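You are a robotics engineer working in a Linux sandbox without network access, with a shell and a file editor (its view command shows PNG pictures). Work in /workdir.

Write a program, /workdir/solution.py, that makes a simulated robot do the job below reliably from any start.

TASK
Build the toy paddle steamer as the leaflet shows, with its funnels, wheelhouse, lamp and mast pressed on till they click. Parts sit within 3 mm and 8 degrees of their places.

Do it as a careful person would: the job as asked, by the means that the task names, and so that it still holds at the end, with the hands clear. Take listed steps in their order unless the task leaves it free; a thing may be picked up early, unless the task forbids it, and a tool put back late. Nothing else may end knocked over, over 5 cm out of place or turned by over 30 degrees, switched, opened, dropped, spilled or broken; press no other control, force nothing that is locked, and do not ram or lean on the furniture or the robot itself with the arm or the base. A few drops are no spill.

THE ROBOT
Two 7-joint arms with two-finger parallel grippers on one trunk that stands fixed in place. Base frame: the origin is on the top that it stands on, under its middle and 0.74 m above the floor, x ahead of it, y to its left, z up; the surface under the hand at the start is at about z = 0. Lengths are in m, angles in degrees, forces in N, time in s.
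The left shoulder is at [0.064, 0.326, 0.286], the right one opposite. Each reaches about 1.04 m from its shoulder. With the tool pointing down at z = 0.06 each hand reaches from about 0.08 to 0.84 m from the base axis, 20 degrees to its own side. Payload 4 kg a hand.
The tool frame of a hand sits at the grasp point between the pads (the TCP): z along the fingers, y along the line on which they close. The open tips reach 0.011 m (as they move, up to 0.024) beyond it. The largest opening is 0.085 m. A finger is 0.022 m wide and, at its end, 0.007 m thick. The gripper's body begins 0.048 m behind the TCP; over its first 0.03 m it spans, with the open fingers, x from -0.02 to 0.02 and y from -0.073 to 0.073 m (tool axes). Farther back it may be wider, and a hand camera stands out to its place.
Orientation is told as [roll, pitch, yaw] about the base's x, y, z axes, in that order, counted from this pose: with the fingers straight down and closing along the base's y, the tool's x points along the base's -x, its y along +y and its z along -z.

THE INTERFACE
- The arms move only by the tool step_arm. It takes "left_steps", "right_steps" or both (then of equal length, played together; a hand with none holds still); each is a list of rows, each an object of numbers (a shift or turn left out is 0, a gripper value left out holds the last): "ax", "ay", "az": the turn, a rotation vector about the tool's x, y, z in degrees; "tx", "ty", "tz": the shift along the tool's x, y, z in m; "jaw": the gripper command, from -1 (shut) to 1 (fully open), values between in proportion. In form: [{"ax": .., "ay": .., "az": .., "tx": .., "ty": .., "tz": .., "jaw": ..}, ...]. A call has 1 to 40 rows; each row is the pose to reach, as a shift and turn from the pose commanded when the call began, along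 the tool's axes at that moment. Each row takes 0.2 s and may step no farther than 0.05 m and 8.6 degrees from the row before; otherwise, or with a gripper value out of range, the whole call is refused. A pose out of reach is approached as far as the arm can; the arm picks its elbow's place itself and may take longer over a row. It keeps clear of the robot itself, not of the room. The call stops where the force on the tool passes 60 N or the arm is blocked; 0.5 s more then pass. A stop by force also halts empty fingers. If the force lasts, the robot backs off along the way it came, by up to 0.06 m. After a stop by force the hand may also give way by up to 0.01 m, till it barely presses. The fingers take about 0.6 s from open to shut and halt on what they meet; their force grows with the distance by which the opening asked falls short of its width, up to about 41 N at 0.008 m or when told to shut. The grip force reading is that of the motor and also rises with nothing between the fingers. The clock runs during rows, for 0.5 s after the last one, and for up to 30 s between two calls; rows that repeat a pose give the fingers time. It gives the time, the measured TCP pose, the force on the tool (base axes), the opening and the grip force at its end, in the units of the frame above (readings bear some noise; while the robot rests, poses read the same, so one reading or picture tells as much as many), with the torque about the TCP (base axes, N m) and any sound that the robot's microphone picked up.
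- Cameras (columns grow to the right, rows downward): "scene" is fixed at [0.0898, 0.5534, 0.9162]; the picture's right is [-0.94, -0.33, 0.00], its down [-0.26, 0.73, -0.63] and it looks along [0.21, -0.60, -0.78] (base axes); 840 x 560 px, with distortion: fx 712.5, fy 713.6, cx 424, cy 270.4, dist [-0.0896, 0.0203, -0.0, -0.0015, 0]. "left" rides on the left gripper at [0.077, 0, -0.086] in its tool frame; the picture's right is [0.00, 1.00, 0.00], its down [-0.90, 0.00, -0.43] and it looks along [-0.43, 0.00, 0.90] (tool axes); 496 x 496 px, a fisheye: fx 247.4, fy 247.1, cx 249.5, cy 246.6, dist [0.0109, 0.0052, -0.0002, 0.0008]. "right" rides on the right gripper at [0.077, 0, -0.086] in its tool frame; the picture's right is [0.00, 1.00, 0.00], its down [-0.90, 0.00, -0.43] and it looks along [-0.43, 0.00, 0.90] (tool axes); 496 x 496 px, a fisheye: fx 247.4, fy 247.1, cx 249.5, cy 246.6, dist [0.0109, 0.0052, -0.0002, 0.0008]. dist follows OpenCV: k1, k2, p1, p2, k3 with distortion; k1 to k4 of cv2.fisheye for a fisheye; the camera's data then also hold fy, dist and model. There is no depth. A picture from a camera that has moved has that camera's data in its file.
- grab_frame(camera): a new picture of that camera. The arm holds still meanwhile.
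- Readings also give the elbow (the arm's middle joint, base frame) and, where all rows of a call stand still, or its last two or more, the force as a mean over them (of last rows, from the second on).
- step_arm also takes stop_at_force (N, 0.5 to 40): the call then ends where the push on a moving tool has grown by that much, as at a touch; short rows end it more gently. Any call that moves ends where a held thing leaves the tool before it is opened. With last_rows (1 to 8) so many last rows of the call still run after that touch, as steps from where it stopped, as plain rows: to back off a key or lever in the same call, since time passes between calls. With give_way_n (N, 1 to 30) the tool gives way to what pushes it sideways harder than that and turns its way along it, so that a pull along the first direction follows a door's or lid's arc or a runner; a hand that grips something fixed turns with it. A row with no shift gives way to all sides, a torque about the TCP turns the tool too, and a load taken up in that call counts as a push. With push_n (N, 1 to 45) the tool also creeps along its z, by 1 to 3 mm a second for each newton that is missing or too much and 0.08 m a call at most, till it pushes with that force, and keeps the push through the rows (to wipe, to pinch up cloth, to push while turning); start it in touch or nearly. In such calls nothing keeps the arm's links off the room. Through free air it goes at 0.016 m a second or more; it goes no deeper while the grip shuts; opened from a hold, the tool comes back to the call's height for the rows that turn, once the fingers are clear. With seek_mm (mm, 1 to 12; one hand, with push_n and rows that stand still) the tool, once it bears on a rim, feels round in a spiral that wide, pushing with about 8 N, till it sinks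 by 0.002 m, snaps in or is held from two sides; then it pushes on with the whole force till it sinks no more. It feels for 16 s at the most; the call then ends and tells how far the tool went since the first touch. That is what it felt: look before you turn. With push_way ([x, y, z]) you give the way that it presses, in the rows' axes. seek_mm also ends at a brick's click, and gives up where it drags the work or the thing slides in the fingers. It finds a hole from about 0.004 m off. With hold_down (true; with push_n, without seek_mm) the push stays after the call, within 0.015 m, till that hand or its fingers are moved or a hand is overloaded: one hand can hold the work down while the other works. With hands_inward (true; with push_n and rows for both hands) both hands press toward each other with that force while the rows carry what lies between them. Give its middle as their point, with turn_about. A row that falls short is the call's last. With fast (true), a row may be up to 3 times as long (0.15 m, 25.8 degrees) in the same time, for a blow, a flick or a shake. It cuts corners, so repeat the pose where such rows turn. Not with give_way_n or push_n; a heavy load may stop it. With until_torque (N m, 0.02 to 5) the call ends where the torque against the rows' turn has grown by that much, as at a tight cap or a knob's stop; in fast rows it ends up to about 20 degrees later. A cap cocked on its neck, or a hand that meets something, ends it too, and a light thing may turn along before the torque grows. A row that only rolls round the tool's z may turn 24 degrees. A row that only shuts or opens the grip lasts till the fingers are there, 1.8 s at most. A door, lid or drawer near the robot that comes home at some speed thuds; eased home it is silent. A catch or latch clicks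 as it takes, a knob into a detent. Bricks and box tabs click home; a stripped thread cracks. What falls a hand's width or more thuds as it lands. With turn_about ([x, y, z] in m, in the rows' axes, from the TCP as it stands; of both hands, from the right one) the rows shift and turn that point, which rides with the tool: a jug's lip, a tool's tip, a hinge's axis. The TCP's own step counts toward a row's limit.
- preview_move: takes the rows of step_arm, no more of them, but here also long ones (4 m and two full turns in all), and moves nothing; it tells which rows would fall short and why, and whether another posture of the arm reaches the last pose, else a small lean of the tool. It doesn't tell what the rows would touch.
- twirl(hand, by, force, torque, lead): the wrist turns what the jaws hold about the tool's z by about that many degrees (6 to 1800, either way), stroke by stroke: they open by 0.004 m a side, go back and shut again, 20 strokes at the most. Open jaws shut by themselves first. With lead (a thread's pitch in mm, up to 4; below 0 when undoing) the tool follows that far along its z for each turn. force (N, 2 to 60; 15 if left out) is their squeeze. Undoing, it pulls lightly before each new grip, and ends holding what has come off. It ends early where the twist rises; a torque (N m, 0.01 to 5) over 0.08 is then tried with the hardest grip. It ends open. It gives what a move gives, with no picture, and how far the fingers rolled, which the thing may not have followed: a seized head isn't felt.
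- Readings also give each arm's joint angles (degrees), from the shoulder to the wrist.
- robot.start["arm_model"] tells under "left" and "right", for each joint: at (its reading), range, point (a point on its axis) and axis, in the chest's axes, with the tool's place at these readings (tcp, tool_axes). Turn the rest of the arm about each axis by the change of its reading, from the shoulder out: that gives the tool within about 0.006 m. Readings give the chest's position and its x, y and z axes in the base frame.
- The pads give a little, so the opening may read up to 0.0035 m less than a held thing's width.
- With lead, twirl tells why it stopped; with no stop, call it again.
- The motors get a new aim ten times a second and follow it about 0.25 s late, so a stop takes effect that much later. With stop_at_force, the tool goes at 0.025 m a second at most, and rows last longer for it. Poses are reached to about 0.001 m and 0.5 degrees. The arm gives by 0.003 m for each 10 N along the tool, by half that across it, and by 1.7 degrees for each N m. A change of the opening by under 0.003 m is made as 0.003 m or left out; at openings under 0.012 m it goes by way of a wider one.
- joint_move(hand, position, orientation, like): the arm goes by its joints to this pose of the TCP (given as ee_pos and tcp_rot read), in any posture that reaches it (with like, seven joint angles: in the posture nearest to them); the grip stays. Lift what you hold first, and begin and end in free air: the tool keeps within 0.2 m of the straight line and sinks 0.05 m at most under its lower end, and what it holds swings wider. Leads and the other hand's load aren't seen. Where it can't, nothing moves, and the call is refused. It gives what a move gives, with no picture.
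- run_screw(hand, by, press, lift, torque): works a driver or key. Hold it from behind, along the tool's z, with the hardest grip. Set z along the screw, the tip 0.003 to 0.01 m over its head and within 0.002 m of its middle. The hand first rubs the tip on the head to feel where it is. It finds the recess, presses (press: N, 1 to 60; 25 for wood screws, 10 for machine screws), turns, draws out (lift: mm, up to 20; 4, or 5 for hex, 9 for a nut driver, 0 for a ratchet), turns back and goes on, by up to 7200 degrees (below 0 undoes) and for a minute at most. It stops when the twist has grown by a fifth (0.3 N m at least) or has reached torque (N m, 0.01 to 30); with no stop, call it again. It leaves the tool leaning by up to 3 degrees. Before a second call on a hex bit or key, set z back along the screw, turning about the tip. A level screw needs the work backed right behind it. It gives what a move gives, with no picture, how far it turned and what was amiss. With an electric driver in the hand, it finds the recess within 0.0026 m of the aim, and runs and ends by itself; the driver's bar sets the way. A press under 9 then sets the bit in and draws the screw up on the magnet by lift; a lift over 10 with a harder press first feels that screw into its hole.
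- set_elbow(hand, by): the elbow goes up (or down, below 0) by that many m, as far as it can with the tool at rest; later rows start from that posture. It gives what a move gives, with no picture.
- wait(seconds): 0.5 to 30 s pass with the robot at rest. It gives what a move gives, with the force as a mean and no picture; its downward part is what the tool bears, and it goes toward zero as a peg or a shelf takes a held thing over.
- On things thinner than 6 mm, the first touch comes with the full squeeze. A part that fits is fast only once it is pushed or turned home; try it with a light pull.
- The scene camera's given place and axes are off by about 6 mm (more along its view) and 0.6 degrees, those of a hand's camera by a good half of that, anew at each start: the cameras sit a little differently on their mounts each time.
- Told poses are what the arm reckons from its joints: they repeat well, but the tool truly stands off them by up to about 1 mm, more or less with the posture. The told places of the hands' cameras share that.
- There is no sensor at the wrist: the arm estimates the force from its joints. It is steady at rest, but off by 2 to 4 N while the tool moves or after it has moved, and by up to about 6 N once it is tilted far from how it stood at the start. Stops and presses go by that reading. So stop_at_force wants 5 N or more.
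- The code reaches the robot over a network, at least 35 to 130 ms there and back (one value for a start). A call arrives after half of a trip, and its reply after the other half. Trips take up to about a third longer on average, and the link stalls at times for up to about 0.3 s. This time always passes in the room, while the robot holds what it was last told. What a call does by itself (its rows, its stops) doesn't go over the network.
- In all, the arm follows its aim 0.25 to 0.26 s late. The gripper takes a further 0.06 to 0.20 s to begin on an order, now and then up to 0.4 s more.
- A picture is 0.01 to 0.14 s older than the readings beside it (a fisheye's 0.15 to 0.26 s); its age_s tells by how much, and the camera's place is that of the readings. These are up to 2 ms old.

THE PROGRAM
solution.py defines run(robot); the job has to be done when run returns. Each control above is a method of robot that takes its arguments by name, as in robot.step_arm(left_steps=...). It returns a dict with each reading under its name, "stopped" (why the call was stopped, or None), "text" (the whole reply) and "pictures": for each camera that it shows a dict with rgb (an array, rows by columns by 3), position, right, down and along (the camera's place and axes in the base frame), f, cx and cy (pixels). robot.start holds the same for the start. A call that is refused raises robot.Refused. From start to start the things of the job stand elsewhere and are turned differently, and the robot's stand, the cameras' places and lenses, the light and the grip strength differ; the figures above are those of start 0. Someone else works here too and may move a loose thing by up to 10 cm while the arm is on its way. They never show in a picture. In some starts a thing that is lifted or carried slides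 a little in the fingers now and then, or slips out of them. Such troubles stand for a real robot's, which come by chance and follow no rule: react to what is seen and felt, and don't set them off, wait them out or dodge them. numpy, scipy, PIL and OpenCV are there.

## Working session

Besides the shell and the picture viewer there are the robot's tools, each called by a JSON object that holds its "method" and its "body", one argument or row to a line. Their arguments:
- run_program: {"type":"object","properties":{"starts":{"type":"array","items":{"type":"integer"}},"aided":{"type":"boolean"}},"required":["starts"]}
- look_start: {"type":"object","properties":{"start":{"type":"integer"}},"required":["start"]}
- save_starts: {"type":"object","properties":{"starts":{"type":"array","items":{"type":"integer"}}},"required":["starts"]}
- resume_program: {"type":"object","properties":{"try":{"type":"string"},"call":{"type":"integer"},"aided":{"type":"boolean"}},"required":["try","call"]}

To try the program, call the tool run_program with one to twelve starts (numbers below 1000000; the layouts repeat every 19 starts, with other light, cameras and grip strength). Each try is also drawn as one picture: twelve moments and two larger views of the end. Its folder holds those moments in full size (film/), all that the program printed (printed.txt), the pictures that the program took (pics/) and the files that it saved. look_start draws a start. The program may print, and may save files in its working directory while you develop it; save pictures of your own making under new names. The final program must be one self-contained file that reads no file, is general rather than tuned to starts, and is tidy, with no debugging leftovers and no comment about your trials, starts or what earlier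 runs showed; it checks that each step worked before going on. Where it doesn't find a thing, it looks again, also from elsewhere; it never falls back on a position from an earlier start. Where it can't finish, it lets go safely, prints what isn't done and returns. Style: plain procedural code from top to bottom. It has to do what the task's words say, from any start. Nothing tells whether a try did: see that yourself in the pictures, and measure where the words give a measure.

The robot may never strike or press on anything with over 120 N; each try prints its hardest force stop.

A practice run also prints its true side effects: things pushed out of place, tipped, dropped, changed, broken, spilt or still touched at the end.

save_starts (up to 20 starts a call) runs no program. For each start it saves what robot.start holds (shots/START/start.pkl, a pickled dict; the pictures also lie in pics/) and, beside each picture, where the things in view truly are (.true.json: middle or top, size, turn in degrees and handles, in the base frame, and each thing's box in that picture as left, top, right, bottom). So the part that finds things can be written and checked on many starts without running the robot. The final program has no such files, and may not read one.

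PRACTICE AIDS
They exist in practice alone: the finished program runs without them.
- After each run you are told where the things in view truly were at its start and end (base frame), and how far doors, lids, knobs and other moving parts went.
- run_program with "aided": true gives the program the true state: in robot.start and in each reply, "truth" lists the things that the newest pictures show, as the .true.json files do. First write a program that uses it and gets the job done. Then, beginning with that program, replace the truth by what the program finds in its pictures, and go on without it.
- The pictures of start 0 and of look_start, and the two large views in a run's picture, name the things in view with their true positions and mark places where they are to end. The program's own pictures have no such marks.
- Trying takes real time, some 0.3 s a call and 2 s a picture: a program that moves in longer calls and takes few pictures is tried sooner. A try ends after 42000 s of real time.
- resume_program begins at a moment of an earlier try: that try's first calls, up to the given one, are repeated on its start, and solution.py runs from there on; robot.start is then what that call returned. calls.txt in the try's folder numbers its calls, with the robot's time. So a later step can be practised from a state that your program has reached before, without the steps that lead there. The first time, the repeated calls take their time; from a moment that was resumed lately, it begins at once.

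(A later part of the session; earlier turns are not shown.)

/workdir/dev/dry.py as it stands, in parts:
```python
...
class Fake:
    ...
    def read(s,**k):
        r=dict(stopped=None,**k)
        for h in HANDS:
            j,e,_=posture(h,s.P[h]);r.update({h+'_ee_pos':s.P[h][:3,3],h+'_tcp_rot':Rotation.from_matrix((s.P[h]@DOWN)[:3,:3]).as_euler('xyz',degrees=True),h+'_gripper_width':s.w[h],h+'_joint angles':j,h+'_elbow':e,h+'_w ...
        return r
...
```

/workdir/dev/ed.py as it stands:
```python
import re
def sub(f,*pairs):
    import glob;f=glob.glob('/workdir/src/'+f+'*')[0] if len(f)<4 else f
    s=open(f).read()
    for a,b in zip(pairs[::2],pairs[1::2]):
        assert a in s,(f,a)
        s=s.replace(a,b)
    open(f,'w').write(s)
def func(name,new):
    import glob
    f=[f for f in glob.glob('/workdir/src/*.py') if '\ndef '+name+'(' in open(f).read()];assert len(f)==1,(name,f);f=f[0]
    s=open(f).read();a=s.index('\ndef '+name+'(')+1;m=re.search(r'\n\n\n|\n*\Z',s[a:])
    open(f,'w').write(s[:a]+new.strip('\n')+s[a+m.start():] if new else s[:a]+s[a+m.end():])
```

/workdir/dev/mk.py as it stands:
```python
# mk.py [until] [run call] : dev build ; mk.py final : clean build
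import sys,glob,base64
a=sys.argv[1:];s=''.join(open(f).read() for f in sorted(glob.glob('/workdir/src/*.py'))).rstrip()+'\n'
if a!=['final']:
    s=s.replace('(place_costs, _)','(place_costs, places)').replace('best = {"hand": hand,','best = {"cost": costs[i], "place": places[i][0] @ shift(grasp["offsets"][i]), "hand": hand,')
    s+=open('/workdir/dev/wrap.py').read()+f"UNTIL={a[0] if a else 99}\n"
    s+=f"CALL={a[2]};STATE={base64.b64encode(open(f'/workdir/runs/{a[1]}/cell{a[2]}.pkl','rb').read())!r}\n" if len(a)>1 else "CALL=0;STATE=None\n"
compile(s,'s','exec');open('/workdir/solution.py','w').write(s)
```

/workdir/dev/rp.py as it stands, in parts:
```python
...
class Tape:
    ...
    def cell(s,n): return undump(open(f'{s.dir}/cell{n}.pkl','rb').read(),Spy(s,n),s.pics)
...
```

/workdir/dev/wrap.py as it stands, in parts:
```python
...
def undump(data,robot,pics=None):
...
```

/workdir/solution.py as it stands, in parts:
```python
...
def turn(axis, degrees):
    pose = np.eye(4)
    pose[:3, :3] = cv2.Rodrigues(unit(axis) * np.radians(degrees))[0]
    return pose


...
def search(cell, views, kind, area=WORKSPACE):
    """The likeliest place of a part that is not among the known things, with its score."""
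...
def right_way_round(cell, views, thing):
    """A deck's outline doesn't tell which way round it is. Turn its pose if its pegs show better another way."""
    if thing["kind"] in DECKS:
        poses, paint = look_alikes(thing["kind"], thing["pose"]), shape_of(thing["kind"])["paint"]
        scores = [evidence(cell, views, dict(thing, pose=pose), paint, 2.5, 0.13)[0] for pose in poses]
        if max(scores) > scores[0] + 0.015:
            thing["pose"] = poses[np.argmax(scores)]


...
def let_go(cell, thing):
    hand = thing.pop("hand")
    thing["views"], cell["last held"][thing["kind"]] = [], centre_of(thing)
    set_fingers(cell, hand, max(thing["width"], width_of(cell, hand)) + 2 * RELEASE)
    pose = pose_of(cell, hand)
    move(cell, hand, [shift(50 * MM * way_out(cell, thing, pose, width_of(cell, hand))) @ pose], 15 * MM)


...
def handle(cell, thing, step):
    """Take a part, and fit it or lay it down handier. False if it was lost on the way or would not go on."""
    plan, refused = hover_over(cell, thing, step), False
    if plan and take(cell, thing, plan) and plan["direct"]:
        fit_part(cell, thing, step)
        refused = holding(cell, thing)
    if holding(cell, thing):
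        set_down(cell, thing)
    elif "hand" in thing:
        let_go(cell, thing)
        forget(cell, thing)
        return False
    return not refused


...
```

```bash
cd /workdir; grep -A9 "^def wheelhouse_shape" src/30_parts.py; grep -A7 "^def upper_deck_shape" src/30_parts.py; python dev/at.py 046_start197:488:166:24:30:0:251 046_start197:356:-60:112:30:289:313 046_start197:356:-60:112:30:440:540 046_start193:356:-58:112:30:410:520
```

```text
def wheelhouse_shape():
    socket = mark([(-6.4, -6.4, 0), (6.4, -6.4, 0), (6.4, 6.4, 0), (-6.4, 6.4, 0)], -Z)
    pane = ((-1, 13), (1, 13), (1, 22), (-1, 22))
    windows = [mark([(15 * side, 11 * u, z) for u, z in pane], side * X) for side in (1, -1)]
    windows += [mark([(9 * u, 17 * side, z) for u, z in pane], side * Y) for side in (1, -1)]
    return model([slab(rounded(-15, 15, 17, 4), 0, 26, "glazed"), peg(8, 26, 44, "glazed")], [socket] + windows, 1.3)


def lifeboat_shape():
    thwarts = [mark([(x, side * y, 13) for x, y in ((-7, 8.8), (7, 8.8), (7, 13.2), (-7, 13.2))], Z)
def upper_deck_shape():
    return model([slab(rounded(-76, 76, 27, 12), 0, UPPER, "blue"), peg(8, UPPER, 17, "blue", -56),
                  slab(mirrored([(50.3, 5.7), (61.7, 5.7)]), UPPER, 15, "blue")], post_holes(UPPER), 1.5)


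def funnel_shape():
    return model([turned([(24, 0), (24, 36)], "yellow"), turned([(15, 36), (15, 42.5), (13.3, 44.7)], "yellow")],
                 bore(11, 36)[:1], 1.5)
```

View /workdir/pics/a.png

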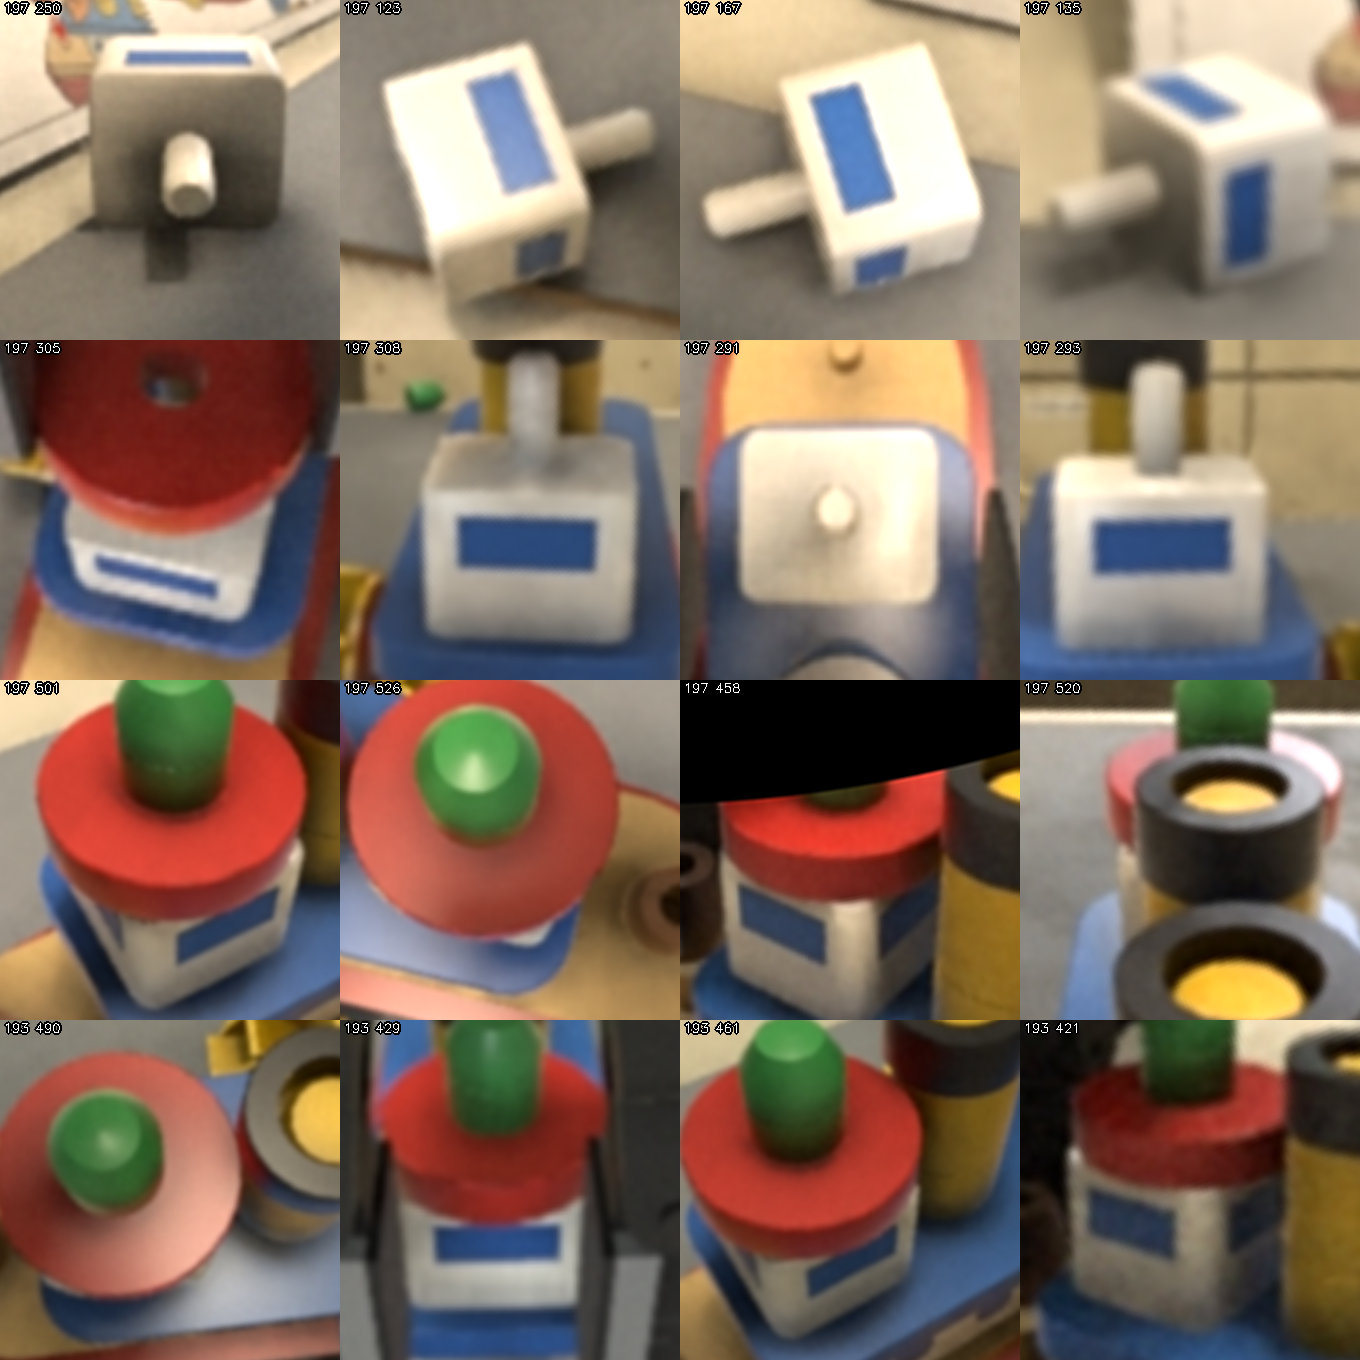

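```bash
cd /workdir; cat > /tmp/t9.py <<'E'
exec(open('/workdir/dev/rp.py').read())
for run in sorted(glob.glob('/workdir/runs/046_*')):
    n=min(int(re.findall(r'cell(\d+)',f)[0]) for f in glob.glob(run+'/cell*.pkl'))
    c=undump(open(f'{run}/cell{n}.pkl','rb').read(),None)
    print(run[-3:],[(np.round(t['pose'][2,:3]),round(float(t['score']),2)) for t in c['things'] if t['kind']=='wheelhouse'],len(c['things']),'low:',[(t['kind'],round(float(t['score']),2)) for t in c['things'] if t.get('score',1)<.7])
E
OMP_NUM_THREADS=1 python /tmp/t9.py; grep -c . runs/046_start197/log.txt; grep -E "^ +(25[0-9]|26[0-9]|27[0-9]|28[0-9]) " runs/046_start197/log.txt | cut -c1-110 | sed -E 's/ +/ /g' | head -12
```

```text
186 [(array([ 1., -0.,  0.]), 1.07)] 22 low: [('mast', 0.54)]
187 [(array([ 1.,  0., -0.]), 1.09)] 22 low: [('mast', 0.68)]
188 [(array([1., 0., 0.]), 1.14)] 22 low: []
189 [(array([ 1., -0.,  0.]), 1.16)] 22 low: []
190 [(array([ 1., -0.,  0.]), 1.1)] 22 low: []
191 [(array([1., 0., 0.]), 1.09)] 22 low: [('funnel top', 0.64)]
192 [(array([ 1., -0., -0.]), 1.21)] 22 low: []
193 [(array([1., 0., 0.]), 1.02)] 22 low: []
194 [(array([ 1.,  0., -0.]), 1.18)] 22 low: []
195 [(array([ 1.,  0., -0.]), 1.06)] 22 low: []
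196 [(array([ 1.,  0., -0.]), 1.21)] 22 low: []
197 [(array([-1.,  0.,  0.]), 0.96)] 22 low: []
409
 251 557s/1883 l take 2 [484.1 173.2 73.9] F [ 0. -5. 1.] w46.5 el67
 252 559s/1885 l take 7 [484. 172.4 42.2] F [ 2. -5. 1.] w46.5 el71
 253 560s/1888 l set_fingers 1 [484. 172.4 42.6] F [ 2. -5. 1.] w34.0 el71
 254 561s/1891 l take 3 [483.3 172.4 67.5] F [ 1. -5. -0.] w34.0 el67
 255 566s/1896 r park 17 [ 380.8 -472.4 241.9] F [-0. 2. -0.] w30.8 el5
 256 573s/1907 l travel 32 [355.1 -40.3 139.7] F [ 1. -3. -0.] w34.0 el25
 259 580s/1923 r look_across 14 [ 389.1 -173.7 95.7] F [1. 0. 1.] w85.1 el37
 262 585s/1932 l down 8 [355.2 -42.5 129.8] F [ 0. -3. -1.] w34.0 el24 {'stopped': 'stopped in row 8 (left 
 263 586s/1935 l rise 2 [354.5 -41.9 136.7] F [ 0. -4. -1.] w34.0 el23
 264 588s/1938 l travel 6 [354.2 -40.8 139.4] F [ 1. -3. -0.] w34.0 el24
 269 602s/1967 r look_across 25 [ 366.7 -152.1 191.9] F [-1. 1. 1.] w85.1 el6
 272 607s/1979 l down 8 [354.4 -42. 126. ] F [-0. -3. 0.] w34.0 el22
```

```bash
cd /workdir; python - <<'E'
exec(open('dev/ed.py').read())
sub('60','''Turn its pose if its pegs show better another way."""
''','''Turn its pose if its pegs show better another way.

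    The wheelhouse's two ends look alike; the one that lies uppermost is taken for its front.
    """
    if thing["kind"] == "wheelhouse" and thing["pose"][2, 0] < -0.7:
        thing["pose"] = thing["pose"] @ turn(Z, 180)
''')
sub('90','''    elif "hand" in thing:
        let_go(cell, thing)
''','''    elif "hand" in thing:
        print(f"The {thing['kind']} has slipped from the fingers; looking for it.")
        let_go(cell, thing)
''')
E
python dev/mk.py final; cp -r src data/src_v11; awk 'length>120' solution.py; python - <<'E'
import ast,re,collections
s=open('/workdir/solution.py').read();t=ast.parse(s)
loads=collections.Counter(n.id for n in ast.walk(t) if isinstance(n,ast.Name) and isinstance(n.ctx,ast.Load))
top=[]
for n in t.body:
    if isinstance(n,ast.FunctionDef): top.append(n.name)
    elif isinstance(n,ast.Assign): top+=[x.id for g in n.targets for x in ast.walk(g) if isinstance(x,ast.Name)]
    elif isinstance(n,(ast.Import,ast.ImportFrom)): top+=[a.asname or a.name for a in n.names]
print('unused',[x for x in top if not loads[x]],'twice',[x for x,c in collections.Counter(top).items() if c>1])
for f in ast.walk(t):
    if isinstance(f,ast.FunctionDef):
        used={n.id for n in ast.walk(f) if isinstance(n,ast.Name) and isinstance(n.ctx,ast.Load)}
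        un=[x for x in [a.arg for a in f.args.args]+[n.id for n in ast.walk(f) if isinstance(n,ast.Name) and isinstance(n.ctx,ast.Store)] if x not in used and x!='_']
        if un: print(f.name,un)
print([l for l in s.splitlines() if re.search(r'open\(|pickle|imwrite|imread|truth|print\(|\bclass |trial|debug|TODO|start \d',l)])
E
sed -n 1,22p solution.py; grep -n "#" solution.py | grep -v -- "-----" | cut -c1-150
```

```text
unused ['run'] twice []
['        print(f"The {thing[\'kind\']} has slipped from the fingers; looking for it.")', '    print("Not done: " + ", ".join(faults) if faults else "The steamer is built.")']
"""Builds the toy paddle steamer in the order of its leaflet.

The hands' cameras find the parts by their paints and edges. Each part is taken, measured in the fingers together
with the boat, lowered over its peg, pressed if it has to click, and looked at again before the next one is begun.
A "thing" is a dict with a kind and a pose; the "cell" is a dict with the robot and all that is known of the table.
"""
from functools import lru_cache
from itertools import product
from operator import itemgetter

import cv2
import numpy as np
from numpy.linalg import inv as inverse
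from scipy.spatial import ConvexHull
from scipy.spatial.transform import Rotation

MM = 0.001
X, Y, Z = np.eye(3)
HANDS = ("left", "right")
DOWN = np.diag([-1.0, 1.0, -1.0, 1.0])


185:# Each part's frame has its origin under its socket, z up and x toward the bow.
672:# Hue, its tolerance, and the ranges of saturation and of brightness (the grey board is 1).
1561:# The leaflet's steps: the part, the step whose part carries it (0 is the hull), its place on that part (x and z),
1562:# how far it goes down over its peg (all in mm), and whether it clicks.
```

{"method": "run_program", "body": {
  "starts": [198,199,200,201,202,203,204,205,206,207,208,216]
}}

```text
start 198: the program ran to its end; ended at 1217 s after 530 calls; force stops 0; side effects: none; picture: runs/047_start198/film.png
truly, at the start (base frame, m): paddle wheel axle middle [0.201, 0.202, 0.037], turned 55.0 degrees; main deck middle [0.405, -0.025, 0.025], turned -90.0 degrees; boat saloon middle [0.2, -0.02, 0.022], turned -90.0 degrees; upper deck middle [0.24, -0.331, 0.018], turned 110.0 degrees; funnel top middle [0.523, 0.256, 0.006], turned 33.0 degrees; funnel top middle [0.377, -0.385, 0.013], turned 128.0 degrees; wheelhouse roof middle [0.199, 0.318, 0.014], turned 147.0 degrees; lifeboat middle [0.205, -0.155, 0.016], turned -90.0 degrees; lifebuoy ring middle [0.226, 0.082, 0.014], turned 118.0 degrees; lifebuoy ring middle [0.237, -0.212, 0.014], turned 4.0 degrees; cargo barrel middle [0.454, -0.297, 0.019], turned 136.0 degrees; boat flag middle [0.508, -0.287, 0.01], turned -7.0 degrees; boat funnel middle [0.355, 0.162, 0.021], turned -60.0 degrees; boat funnel middle [0.374, -0.214, 0.021], turned 164.0 degrees; boat wheelhouse middle [0.335, 0.229, 0.024], turned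 76.0 degrees; boat lamp middle [0.254, 0.355, 0.008], turned 172.0 degrees
truly, at the end (base frame, m): paddle wheel axle middle [0.305, -0.005, 0.041], turned 90.0 degrees; main deck middle [0.304, -0.024, 0.065], turned -89.0 degrees; boat saloon middle [0.305, -0.005, 0.072], turned -89.0 degrees; upper deck middle [0.305, -0.004, 0.094], turned -89.0 degrees; funnel top middle [0.305, 0.017, 0.137], turned 88.0 degrees; funnel top middle [0.305, -0.027, 0.137], turned -101.0 degrees; wheelhouse roof middle [0.307, -0.06, 0.125], turned -123.0 degrees; lifeboat middle [0.305, 0.052, 0.101], turned -90.0 degrees; lifebuoy ring middle [0.303, 0.087, 0.064], turned 23.0 degrees; lifebuoy ring middle [0.303, 0.087, 0.073], turned -176.0 degrees; cargo barrel middle [0.306, -0.103, 0.069], turned 45.0 degrees; boat flag middle [0.306, -0.123, 0.129], turned -90.0 degrees; boat funnel middle [0.305, 0.017, 0.117], turned -14.0 degrees; boat funnel middle [0.305, -0.027, 0.117], turned -180.0 degrees; boat wheelhouse middle [0.306, -0.06, 0.116], turned -90.0 degrees; boat lamp middle [0.306, -0.06, 0.139], turned -39.0 degrees
The steamer is built.

start 199: the program ran to its end; ended at 1281 s after 556 calls; force stops 0; side effects: none; picture: runs/047_start199/film.png
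truly, at the start (base frame, m): paddle wheel axle middle [0.23, 0.195, 0.037], turned -90.0 degrees; main deck middle [0.405, -0.025, 0.025], turned -90.0 degrees; boat saloon middle [0.205, 0.017, 0.022], turned 102.0 degrees; upper deck middle [0.14, -0.243, 0.016], turned -180.0 degrees; funnel top middle [0.521, 0.245, 0.006], turned 120.0 degrees; funnel top middle [0.447, -0.329, 0.015], turned -90.0 degrees; wheelhouse roof middle [0.224, 0.335, 0.014], turned 71.0 degrees; lifeboat middle [0.401, -0.223, 0.016], turned 49.0 degrees; lifebuoy ring middle [0.205, 0.11, 0.014], turned -90.0 degrees; lifebuoy ring middle [0.259, -0.23, 0.014], turned -131.0 degrees; cargo barrel middle [0.174, -0.119, 0.019], turned -93.0 degrees; boat flag middle [0.339, -0.403, 0.01], turned 177.0 degrees; boat funnel middle [0.337, 0.146, 0.021], turned -92.0 degrees; boat funnel middle [0.346, -0.198, 0.021], turned 156.0 degrees; boat wheelhouse middle [0.36, 0.247, 0.024], turned 149.0 degrees; boat lamp middle [0.451, 0.247, 0.017], turned 62.0 degrees
truly, at the end (base frame, m): paddle wheel axle middle [0.305, -0.004, 0.041], turned -90.0 degrees; main deck middle [0.304, -0.023, 0.065], turned -90.0 degrees; boat saloon middle [0.305, -0.003, 0.072], turned -90.0 degrees; upper deck middle [0.304, -0.004, 0.094], turned -89.0 degrees; funnel top middle [0.304, 0.017, 0.137], turned -13.0 degrees; funnel top middle [0.304, -0.026, 0.137], turned -45.0 degrees; wheelhouse roof middle [0.305, -0.06, 0.125], turned 166.0 degrees; lifeboat middle [0.303, 0.051, 0.101], turned 90.0 degrees; lifebuoy ring middle [0.302, 0.088, 0.073], turned 112.0 degrees; cargo barrel middle [0.305, -0.101, 0.069], turned 131.0 degrees; boat flag middle [0.305, -0.121, 0.129], turned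 -89.0 degrees; boat funnel middle [0.305, 0.018, 0.117], turned -149.0 degrees; boat funnel middle [0.305, -0.026, 0.117], turned -164.0 degrees; boat wheelhouse middle [0.305, -0.06, 0.116], turned -89.0 degrees; boat lamp middle [0.305, -0.06, 0.139], turned 62.0 degrees; boat mast middle [0.305, -0.134, 0.101], turned -52.0 degrees
The steamer is built.

start 200: the program ran to its end; ended at 1323 s after 569 calls; force stops 0; side effects: none; picture: runs/047_start200/film.png
truly, at the start (base frame, m): paddle wheel axle middle [0.276, 0.206, 0.037], turned -96.0 degrees; main deck middle [0.405, -0.025, 0.025], turned -90.0 degrees; boat saloon middle [0.228, 0.005, 0.022], turned -94.0 degrees; upper deck middle [0.267, -0.324, 0.018], turned 146.0 degrees; funnel top middle [0.463, 0.278, 0.012], turned 45.0 degrees; funnel top middle [0.168, -0.084, 0.015], turned -17.0 degrees; wheelhouse roof middle [0.317, 0.346, 0.011], turned -171.0 degrees; lifeboat middle [0.205, -0.155, 0.016], turned -90.0 degrees; lifebuoy ring middle [0.229, 0.1, 0.014], turned -6.0 degrees; lifebuoy ring middle [0.326, -0.206, 0.014], turned 23.0 degrees; cargo barrel middle [0.569, -0.255, 0.01], turned 48.0 degrees; boat flag middle [0.112, -0.248, 0.01], turned -67.0 degrees; boat funnel middle [0.37, 0.143, 0.021], turned -114.0 degrees; boat funnel middle [0.391, -0.214, 0.021], turned 163.0 degrees; boat wheelhouse middle [0.559, 0.291, 0.015], turned -58.0 degrees; boat lamp middle [0.44, 0.191, 0.017], turned -87.0 degrees
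truly, at the end (base frame, m): paddle wheel axle middle [0.306, -0.004, 0.041], turned -90.0 degrees; main deck middle [0.306, -0.023, 0.065], turned -90.0 degrees; boat saloon middle [0.305, -0.003, 0.072], turned -91.0 degrees; upper deck middle [0.304, -0.003, 0.094], turned -90.0 degrees; funnel top middle [0.304, -0.026, 0.137], turned -58.0 degrees; funnel top middle [0.305, 0.018, 0.137], turned -69.0 degrees; wheelhouse roof middle [0.304, -0.059, 0.125], turned -58.0 degrees; lifeboat middle [0.304, 0.053, 0.101], turned -91.0 degrees; lifebuoy ring middle [0.306, 0.088, 0.064], turned -95.0 degrees; lifebuoy ring middle [0.305, 0.088, 0.073], turned -147.0 degrees; cargo barrel middle [0.305, -0.101, 0.069], turned 76.0 degrees; boat flag middle [0.305, -0.12, 0.129], turned -90.0 degrees; boat funnel middle [0.305, 0.019, 0.117], turned -45.0 degrees; boat funnel middle [0.305, -0.025, 0.117], turned -135.0 degrees; boat wheelhouse middle [0.304, -0.059, 0.116], turned -90.0 degrees; boat lamp middle [0.304, -0.059, 0.139], turned -63.0 degrees
The saloon has slipped from the fingers; looking for it.
The steamer is built.

start 201: the program ran to its end; ended at 1326 s after 573 calls; force stops 0; side effects: none; picture: runs/047_start201/film.png
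truly, at the start (base frame, m): paddle wheel axle middle [0.176, 0.25, 0.037], turned -148.0 degrees; main deck middle [0.407, -0.048, 0.025], turned -84.0 degrees; boat saloon middle [0.2, -0.02, 0.022], turned -90.0 degrees; upper deck middle [0.225, -0.282, 0.018], turned -174.0 degrees; funnel top middle [0.341, 0.354, 0.006], turned 44.0 degrees; funnel top middle [0.148, -0.362, 0.012], turned 92.0 degrees; wheelhouse roof middle [0.469, 0.272, 0.01], turned -115.0 degrees; lifeboat middle [0.206, -0.18, 0.016], turned 84.0 degrees; lifebuoy ring middle [0.215, 0.119, 0.014], turned -33.0 degrees; lifebuoy ring middle [0.233, -0.116, 0.014], turned -163.0 degrees; cargo barrel middle [0.281, -0.392, 0.01], turned 42.0 degrees; boat flag middle [0.468, -0.39, 0.01], turned 3.0 degrees; boat funnel middle [0.403, 0.14, 0.021], turned 61.0 degrees; boat funnel middle [0.375, -0.214, 0.021], turned -50.0 degrees; boat wheelhouse middle [0.347, 0.21, 0.024], turned 136.0 degrees; boat lamp middle [0.403, 0.194, 0.017], turned 91.0 degrees
truly, at the end (base frame, m): paddle wheel axle middle [0.305, -0.004, 0.041], turned 90.0 degrees; main deck middle [0.304, -0.024, 0.065], turned -90.0 degrees; boat saloon middle [0.304, -0.004, 0.072], turned -90.0 degrees; upper deck middle [0.304, -0.004, 0.094], turned -90.0 degrees; funnel top middle [0.304, 0.018, 0.137], turned 107.0 degrees; funnel top middle [0.304, -0.026, 0.137], turned 48.0 degrees; wheelhouse roof middle [0.303, -0.06, 0.125], turned 169.0 degrees; lifeboat middle [0.304, 0.052, 0.101], turned 90.0 degrees; lifebuoy ring middle [0.303, 0.088, 0.064], turned -56.0 degrees; lifebuoy ring middle [0.303, 0.087, 0.073], turned -67.0 degrees; cargo barrel middle [0.305, -0.102, 0.069], turned 38.0 degrees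; boat flag middle [0.306, -0.122, 0.129], turned -93.0 degrees; boat funnel middle [0.305, 0.019, 0.117], turned -165.0 degrees; boat funnel middle [0.305, -0.025, 0.117], turned -165.0 degrees; boat wheelhouse middle [0.304, -0.06, 0.116], turned -89.0 degrees; boat lamp middle [0.304, -0.06, 0.139], turned 70.0 degrees
The steamer is built.

start 202: the program ran to its end; ended at 1225 s after 532 calls; force stops 0; side effects: none; picture: runs/047_start202/film.png
truly, at the start (base frame, m): paddle wheel axle middle [0.487, 0.304, 0.033], turned 139.0 degrees; main deck middle [0.405, -0.025, 0.025], turned -90.0 degrees; boat saloon middle [0.2, -0.02, 0.022], turned -90.0 degrees; upper deck middle [0.183, -0.216, 0.018], turned -172.0 degrees; funnel top middle [0.332, 0.241, 0.015], turned 114.0 degrees; funnel top middle [0.461, -0.364, 0.012], turned -106.0 degrees; wheelhouse roof middle [0.171, 0.205, 0.014], turned -79.0 degrees; lifeboat middle [0.196, -0.132, 0.016], turned 23.0 degrees; lifebuoy ring middle [0.205, 0.11, 0.014], turned -90.0 degrees; lifebuoy ring middle [0.388, -0.212, 0.014], turned 39.0 degrees; cargo barrel middle [0.27, -0.325, 0.019], turned -94.0 degrees; boat flag middle [0.433, -0.405, 0.01], turned -180.0 degrees; boat funnel middle [0.37, 0.136, 0.021], turned -76.0 degrees; boat funnel middle [0.3, -0.209, 0.021], turned -117.0 degrees; boat wheelhouse middle [0.202, 0.345, 0.024], turned 96.0 degrees; boat lamp middle [0.448, 0.151, 0.017], turned -78.0 degrees
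truly, at the end (base frame, m): paddle wheel axle middle [0.306, -0.003, 0.041], turned 89.0 degrees; main deck middle [0.305, -0.023, 0.065], turned -90.0 degrees; boat saloon middle [0.305, -0.003, 0.072], turned -90.0 degrees; upper deck middle [0.305, -0.003, 0.094], turned -90.0 degrees; funnel top middle [0.304, 0.018, 0.137], turned 88.0 degrees; funnel top middle [0.304, -0.026, 0.137], turned -60.0 degrees; wheelhouse roof middle [0.305, -0.059, 0.125], turned 102.0 degrees; lifeboat middle [0.306, 0.054, 0.101], turned -90.0 degrees; lifebuoy ring middle [0.305, 0.089, 0.064], turned -116.0 degrees; lifebuoy ring middle [0.305, 0.089, 0.073], turned -143.0 degrees; cargo barrel middle [0.305, -0.1, 0.069], turned -156.0 degrees; boat flag middle [0.305, -0.121, 0.129], turned -89.0 degrees; boat funnel middle [0.305, 0.018, 0.117], turned -30.0 degrees; boat funnel middle [0.305, -0.026, 0.117], turned -75.0 degrees; boat wheelhouse middle [0.305, -0.059, 0.116], turned -91.0 degrees; boat lamp middle [0.305, -0.059, 0.139], turned -61.0 degrees
The steamer is built.

start 203: the program ran to its end; ended at 1331 s after 596 calls; force stops 0; side effects: none; picture: runs/047_start203/film.png
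truly, at the start (base frame, m): paddle wheel axle middle [0.454, 0.284, 0.037], turned -4.0 degrees; main deck middle [0.405, -0.025, 0.025], turned -90.0 degrees; boat saloon middle [0.195, 0.062, 0.022], turned -60.0 degrees; upper deck middle [0.202, -0.316, 0.018], turned 79.0 degrees; funnel top middle [0.159, 0.268, 0.015], turned -170.0 degrees; funnel top middle [0.439, -0.194, 0.015], turned -2.0 degrees; wheelhouse roof middle [0.263, 0.319, 0.014], turned -7.0 degrees; lifeboat middle [0.205, -0.155, 0.016], turned -90.0 degrees; lifebuoy ring middle [0.241, 0.162, 0.014], turned -151.0 degrees; lifebuoy ring middle [0.296, -0.22, 0.014], turned -102.0 degrees; cargo barrel middle [0.531, -0.367, 0.01], turned 17.0 degrees; boat flag middle [0.401, -0.394, 0.01], turned -3.0 degrees; boat funnel middle [0.326, 0.147, 0.021], turned 167.0 degrees; boat funnel middle [0.368, -0.204, 0.021], turned 78.0 degrees; boat wheelhouse middle [0.355, 0.259, 0.024], turned 162.0 degrees; boat lamp middle [0.129, 0.192, 0.008], turned 106.0 degrees
truly, at the end (base frame, m): paddle wheel axle middle [0.305, -0.004, 0.041], turned -90.0 degrees; main deck middle [0.304, -0.023, 0.065], turned -89.0 degrees; boat saloon middle [0.304, -0.004, 0.072], turned 91.0 degrees; upper deck middle [0.304, -0.004, 0.094], turned -89.0 degrees; funnel top middle [0.304, -0.026, 0.137], turned -38.0 degrees; funnel top middle [0.304, 0.018, 0.137], turned 7.0 degrees; wheelhouse roof middle [0.305, -0.059, 0.125], turned 72.0 degrees; lifeboat middle [0.303, 0.052, 0.101], turned -90.0 degrees; lifebuoy ring middle [0.302, 0.087, 0.064], turned 163.0 degrees; lifebuoy ring middle [0.302, 0.088, 0.073], turned 75.0 degrees; cargo barrel middle [0.305, -0.101, 0.069], turned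 -67.0 degrees; boat flag middle [0.306, -0.121, 0.129], turned -90.0 degrees; boat funnel middle [0.304, 0.018, 0.117], turned 175.0 degrees; boat funnel middle [0.305, -0.026, 0.117], turned -150.0 degrees; boat wheelhouse middle [0.305, -0.06, 0.116], turned -88.0 degrees; boat lamp middle [0.305, -0.06, 0.139], turned -59.0 degrees
The main deck has slipped from the fingers; looking for it.
The steamer is built.

start 204: the program ran to its end; ended at 1159 s after 501 calls; force stops 0; side effects: none; picture: runs/047_start204/film.png
truly, at the start (base frame, m): paddle wheel axle middle [0.182, 0.188, 0.033], turned -27.0 degrees; main deck middle [0.455, -0.025, 0.025], turned -90.0 degrees; boat saloon middle [0.25, -0.02, 0.022], turned -90.0 degrees; upper deck middle [0.21, -0.255, 0.018], turned -21.0 degrees; funnel top middle [0.56, 0.254, 0.006], turned 128.0 degrees; funnel top middle [0.413, -0.294, 0.015], turned 44.0 degrees; wheelhouse roof middle [0.284, 0.328, 0.014], turned 145.0 degrees; lifeboat middle [0.254, -0.133, 0.016], turned -119.0 degrees; lifebuoy ring middle [0.286, 0.079, 0.014], turned -52.0 degrees; lifebuoy ring middle [0.32, -0.22, 0.014], turned -90.0 degrees; cargo barrel middle [0.365, -0.39, 0.01], turned -22.0 degrees; boat flag middle [0.233, -0.37, 0.019], turned 85.0 degrees; boat funnel middle [0.392, 0.187, 0.021], turned 122.0 degrees; boat funnel middle [0.441, -0.227, 0.021], turned 160.0 degrees; boat wheelhouse middle [0.419, 0.297, 0.024], turned -144.0 degrees; boat lamp middle [0.21, 0.303, 0.017], turned 1.0 degrees
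truly, at the end (base frame, m): paddle wheel axle middle [0.355, -0.003, 0.041], turned -90.0 degrees; main deck middle [0.355, -0.023, 0.065], turned -90.0 degrees; boat saloon middle [0.355, -0.003, 0.072], turned -90.0 degrees; upper deck middle [0.355, -0.004, 0.094], turned -90.0 degrees; funnel top middle [0.355, 0.017, 0.137], turned 92.0 degrees; funnel top middle [0.355, -0.026, 0.137], turned 59.0 degrees; wheelhouse roof middle [0.355, -0.06, 0.125], turned -146.0 degrees; lifeboat middle [0.354, 0.051, 0.101], turned -90.0 degrees; lifebuoy ring middle [0.354, 0.088, 0.064], turned -153.0 degrees; lifebuoy ring middle [0.354, 0.087, 0.073], turned -128.0 degrees; cargo barrel middle [0.356, -0.101, 0.069], turned -8.0 degrees; boat flag middle [0.355, -0.122, 0.129], turned -92.0 degrees; boat funnel middle [0.355, 0.018, 0.117], turned -30.0 degrees; boat funnel middle [0.355, -0.026, 0.117], turned -165.0 degrees; boat wheelhouse middle [0.355, -0.06, 0.116], turned -90.0 degrees; boat lamp middle [0.355, -0.06, 0.139], turned -67.0 degrees
The steamer is built.

start 205: the program ran to its end; ended at 1202 s after 504 calls; force stops 0; side effects: none; picture: runs/047_start205/film.png
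truly, at the start (base frame, m): paddle wheel axle middle [0.2, 0.23, 0.037], turned -103.0 degrees; main deck middle [0.405, -0.025, 0.025], turned -90.0 degrees; boat saloon middle [0.2, -0.02, 0.022], turned -90.0 degrees; upper deck middle [0.272, -0.298, 0.018], turned 161.0 degrees; funnel top middle [0.386, 0.252, 0.015], turned 4.0 degrees; funnel top middle [0.573, -0.289, 0.006], turned 128.0 degrees; wheelhouse roof middle [0.599, 0.274, 0.005], turned -130.0 degrees; lifeboat middle [0.268, -0.198, 0.016], turned 88.0 degrees; lifebuoy ring middle [0.328, 0.144, 0.014], turned -26.0 degrees; lifebuoy ring middle [0.33, -0.218, 0.014], turned 171.0 degrees; cargo barrel middle [0.178, -0.11, 0.019], turned -146.0 degrees; boat flag middle [0.115, -0.269, 0.01], turned 178.0 degrees; boat funnel middle [0.218, 0.07, 0.021], turned 54.0 degrees; boat funnel middle [0.409, -0.212, 0.021], turned 35.0 degrees; boat wheelhouse middle [0.175, 0.317, 0.024], turned 79.0 degrees; boat lamp middle [0.444, 0.23, 0.017], turned -136.0 degrees
truly, at the end (base frame, m): paddle wheel axle middle [0.305, -0.005, 0.041], turned -91.0 degrees; main deck middle [0.305, -0.024, 0.065], turned -90.0 degrees; boat saloon middle [0.306, -0.004, 0.072], turned -90.0 degrees; upper deck middle [0.305, -0.004, 0.094], turned -90.0 degrees; funnel top middle [0.304, 0.016, 0.137], turned -20.0 degrees; funnel top middle [0.304, -0.028, 0.137], turned 157.0 degrees; wheelhouse roof middle [0.306, -0.06, 0.125], turned 155.0 degrees; lifeboat middle [0.306, 0.052, 0.101], turned 90.0 degrees; lifebuoy ring middle [0.306, 0.087, 0.064], turned -45.0 degrees; lifebuoy ring middle [0.306, 0.087, 0.073], turned 8.0 degrees; cargo barrel middle [0.306, -0.102, 0.069], turned 82.0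 degrees; boat flag middle [0.305, -0.123, 0.129], turned -90.0 degrees; boat funnel middle [0.305, 0.017, 0.117], turned -44.0 degrees; boat funnel middle [0.305, -0.027, 0.117], turned -164.0 degrees; boat wheelhouse middle [0.306, -0.06, 0.116], turned -90.0 degrees; boat lamp middle [0.306, -0.06, 0.139], turned -54.0 degrees
The steamer is built.

start 206: the program ran to its end; ended at 1156 s after 511 calls; force stops 0; side effects: none; picture: runs/047_start206/film.png
truly, at the start (base frame, m): paddle wheel axle middle [0.306, 0.208, 0.037], turned 85.0 degrees; main deck middle [0.405, -0.025, 0.025], turned -90.0 degrees; boat saloon middle [0.2, -0.02, 0.022], turned -90.0 degrees; upper deck middle [0.2, -0.275, 0.018], turned -90.0 degrees; funnel top middle [0.227, 0.354, 0.006], turned 170.0 degrees; funnel top middle [0.312, -0.294, 0.015], turned 6.0 degrees; wheelhouse roof middle [0.186, 0.215, 0.014], turned -103.0 degrees; lifeboat middle [0.205, -0.155, 0.016], turned -90.0 degrees; lifebuoy ring middle [0.21, 0.086, 0.014], turned 176.0 degrees; lifebuoy ring middle [0.27, -0.22, 0.014], turned -90.0 degrees; cargo barrel middle [0.096, -0.239, 0.01], turned -71.0 degrees; boat flag middle [0.366, -0.372, 0.019], turned 104.0 degrees; boat funnel middle [0.283, 0.138, 0.021], turned 10.0 degrees; boat funnel middle [0.315, -0.19, 0.021], turned 179.0 degrees; boat wheelhouse middle [0.445, 0.255, 0.024], turned -2.0 degrees; boat lamp middle [0.485, 0.303, 0.008], turned -59.0 degrees
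truly, at the end (base frame, m): paddle wheel axle middle [0.306, -0.004, 0.041], turned -90.0 degrees; main deck middle [0.304, -0.023, 0.065], turned -90.0 degrees; boat saloon middle [0.305, -0.003, 0.072], turned -89.0 degrees; upper deck middle [0.305, -0.003, 0.094], turned -89.0 degrees; funnel top middle [0.305, -0.026, 0.137], turned -71.0 degrees; funnel top middle [0.304, 0.018, 0.137], turned 27.0 degrees; wheelhouse roof middle [0.307, -0.059, 0.125], turned 36.0 degrees; lifeboat middle [0.305, 0.053, 0.101], turned -90.0 degrees; lifebuoy ring middle [0.304, 0.088, 0.064], turned 161.0 degrees; lifebuoy ring middle [0.304, 0.088, 0.073], turned 159.0 degrees; cargo barrel middle [0.306, -0.101, 0.069], turned 151.0 degrees; boat flag middle [0.306, -0.121, 0.129], turned -92.0 degrees; boat funnel middle [0.305, 0.018, 0.117], turned 0.0 degrees; boat funnel middle [0.305, -0.026, 0.117], turned -178.0 degrees; boat wheelhouse middle [0.306, -0.059, 0.116], turned -90.0 degrees; boat lamp middle [0.306, -0.059, 0.139], turned -76.0 degrees
The steamer is built.

start 207: the program ran to its end; ended at 1231 s after 542 calls; force stops 0; side effects: none; picture: runs/047_start207/film.png
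truly, at the start (base frame, m): paddle wheel axle middle [0.16, 0.212, 0.037], turned -5.0 degrees; main deck middle [0.405, -0.025, 0.025], turned -90.0 degrees; boat saloon middle [0.22, -0.023, 0.022], turned 98.0 degrees; upper deck middle [0.284, -0.321, 0.018], turned -17.0 degrees; funnel top middle [0.547, 0.306, 0.006], turned 164.0 degrees; funnel top middle [0.447, -0.349, 0.015], turned -52.0 degrees; wheelhouse roof middle [0.251, 0.278, 0.014], turned 80.0 degrees; lifeboat middle [0.205, -0.155, 0.016], turned -90.0 degrees; lifebuoy ring middle [0.3, 0.173, 0.014], turned -176.0 degrees; lifebuoy ring middle [0.382, -0.209, 0.014], turned 149.0 degrees; cargo barrel middle [0.498, -0.269, 0.01], turned 52.0 degrees; boat flag middle [0.248, -0.408, 0.01], turned 15.0 degrees; boat funnel middle [0.397, 0.151, 0.021], turned -2.0 degrees; boat funnel middle [0.335, -0.22, 0.032], turned -90.0 degrees; boat wheelhouse middle [0.341, 0.234, 0.024], turned -12.0 degrees; boat lamp middle [0.251, 0.37, 0.008], turned -137.0 degrees
truly, at the end (base frame, m): paddle wheel axle middle [0.304, -0.005, 0.041], turned -92.0 degrees; main deck middle [0.305, -0.023, 0.065], turned -90.0 degrees; boat saloon middle [0.305, -0.003, 0.072], turned 90.0 degrees; upper deck middle [0.305, -0.003, 0.094], turned -90.0 degrees; funnel top middle [0.304, 0.017, 0.137], turned 116.0 degrees; funnel top middle [0.304, -0.026, 0.137], turned -2.0 degrees; wheelhouse roof middle [0.306, -0.059, 0.125], turned 173.0 degrees; lifeboat middle [0.306, 0.053, 0.101], turned -91.0 degrees; lifebuoy ring middle [0.305, 0.088, 0.064], turned 139.0 degrees; lifebuoy ring middle [0.305, 0.088, 0.073], turned 103.0 degrees; cargo barrel middle [0.306, -0.101, 0.069], turned 55.0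 degrees; boat flag middle [0.305, -0.122, 0.129], turned -89.0 degrees; boat funnel middle [0.305, 0.018, 0.117], turned -15.0 degrees; boat funnel middle [0.305, -0.026, 0.117], turned -59.0 degrees; boat wheelhouse middle [0.305, -0.059, 0.116], turned -90.0 degrees; boat lamp middle [0.305, -0.059, 0.139], turned -60.0 degrees
The steamer is built.

start 208: the program ran to its end; ended at 1242 s after 523 calls; force stops 0; side effects: none; picture: runs/047_start208/film.png
truly, at the start (base frame, m): paddle wheel axle middle [0.158, 0.209, 0.033], turned -133.0 degrees; main deck middle [0.405, -0.025, 0.025], turned -90.0 degrees; boat saloon middle [0.2, -0.02, 0.022], turned -90.0 degrees; upper deck middle [0.192, -0.343, 0.018], turned 49.0 degrees; funnel top middle [0.447, 0.345, 0.012], turned -40.0 degrees; funnel top middle [0.499, -0.397, 0.006], turned 152.0 degrees; wheelhouse roof middle [0.216, 0.318, 0.014], turned -73.0 degrees; lifeboat middle [0.199, -0.227, 0.016], turned 42.0 degrees; lifebuoy ring middle [0.205, 0.11, 0.014], turned -90.0 degrees; lifebuoy ring middle [0.385, -0.217, 0.014], turned -57.0 degrees; cargo barrel middle [0.373, -0.408, 0.01], turned -9.0 degrees; boat flag middle [0.514, -0.284, 0.01], turned -2.0 degrees; boat funnel middle [0.328, 0.173, 0.021], turned -73.0 degrees; boat funnel middle [0.335, -0.22, 0.032], turned -90.0 degrees; boat wheelhouse middle [0.291, 0.227, 0.024], turned -119.0 degrees; boat lamp middle [0.293, 0.377, 0.008], turned 127.0 degrees
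truly, at the end (base frame, m): paddle wheel axle middle [0.306, -0.002, 0.041], turned 89.0 degrees; main deck middle [0.306, -0.021, 0.065], turned -90.0 degrees; boat saloon middle [0.306, -0.001, 0.072], turned -90.0 degrees; upper deck middle [0.306, -0.001, 0.094], turned -90.0 degrees; funnel top middle [0.305, 0.02, 0.137], turned 178.0 degrees; funnel top middle [0.305, -0.025, 0.137], turned -150.0 degrees; wheelhouse roof middle [0.306, -0.057, 0.125], turned 24.0 degrees; lifeboat middle [0.306, 0.055, 0.101], turned 89.0 degrees; lifebuoy ring middle [0.306, 0.09, 0.064], turned -113.0 degrees; lifebuoy ring middle [0.306, 0.091, 0.073], turned -99.0 degrees; boat funnel middle [0.305, 0.02, 0.117], turned 0.0 degrees; boat funnel middle [0.305, -0.024, 0.117], turned -57.0 degrees; boat wheelhouse middle [0.306, -0.057, 0.116], turned -90.0 degrees; boat lamp middle [0.306, -0.057, 0.139], turned 92.0 degrees; tooth mug middle [0.48, -0.368, -0.161], turned -90.0 degrees
The steamer is built.

start 216: the program ran to its end; ended at 1124 s after 513 calls; force stops 0; side effects: none; picture: runs/047_start216/film.png
truly, at the start (base frame, m): paddle wheel axle middle [0.218, 0.177, 0.033], turned -81.0 degrees; main deck middle [0.455, -0.025, 0.025], turned -90.0 degrees; boat saloon middle [0.25, -0.02, 0.022], turned -90.0 degrees; upper deck middle [0.272, -0.307, 0.018], turned -151.0 degrees; funnel top middle [0.32, 0.285, 0.015], turned 43.0 degrees; wheelhouse roof middle [0.385, 0.347, 0.011], turned 41.0 degrees; lifeboat middle [0.255, -0.132, 0.016], turned -173.0 degrees; lifebuoy ring middle [0.255, 0.11, 0.014], turned -90.0 degrees; lifebuoy ring middle [0.34, -0.213, 0.014], turned 11.0 degrees; cargo barrel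 middle [0.431, -0.378, 0.019], turned -91.0 degrees; boat flag middle [0.501, -0.333, 0.019], turned 101.0 degrees; boat funnel middle [0.378, 0.149, 0.021], turned -88.0 degrees; boat funnel middle [0.461, -0.21, 0.021], turned 102.0 degrees; boat wheelhouse middle [0.487, 0.166, 0.024], turned 108.0 degrees; boat lamp middle [0.273, 0.338, 0.017], turned -60.0 degrees; boat mast middle [0.455, -0.28, 0.051], turned -90.0 degrees
truly, at the end (base frame, m): paddle wheel axle middle [0.356, -0.003, 0.041], turned -91.0 degrees; main deck middle [0.356, -0.022, 0.065], turned -90.0 degrees; boat saloon middle [0.356, -0.002, 0.072], turned -90.0 degrees; upper deck middle [0.356, -0.002, 0.094], turned -90.0 degrees; funnel top middle [0.355, 0.019, 0.137], turned 63.0 degrees; funnel top middle [0.355, -0.025, 0.137], turned -29.0 degrees; wheelhouse roof middle [0.355, -0.058, 0.125], turned -139.0 degrees; lifeboat middle [0.356, 0.054, 0.101], turned -90.0 degrees; lifebuoy ring middle [0.357, 0.09, 0.064], turned -108.0 degrees; lifebuoy ring middle [0.357, 0.089, 0.073], turned -20.0 degrees; cargo barrel middle [0.356, -0.1, 0.069], turned -150.0 degrees; boat flag middle [0.355, -0.121, 0.129], turned -91.0 degrees; boat funnel middle [0.355, 0.019, 0.117], turned -163.0 degrees; boat funnel middle [0.355, -0.025, 0.117], turned -135.0 degrees; boat wheelhouse middle [0.355, -0.058, 0.116], turned -90.0 degrees; boat lamp middle [0.355, -0.058, 0.139], turned -150.0 degrees
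The steamer is built.
```

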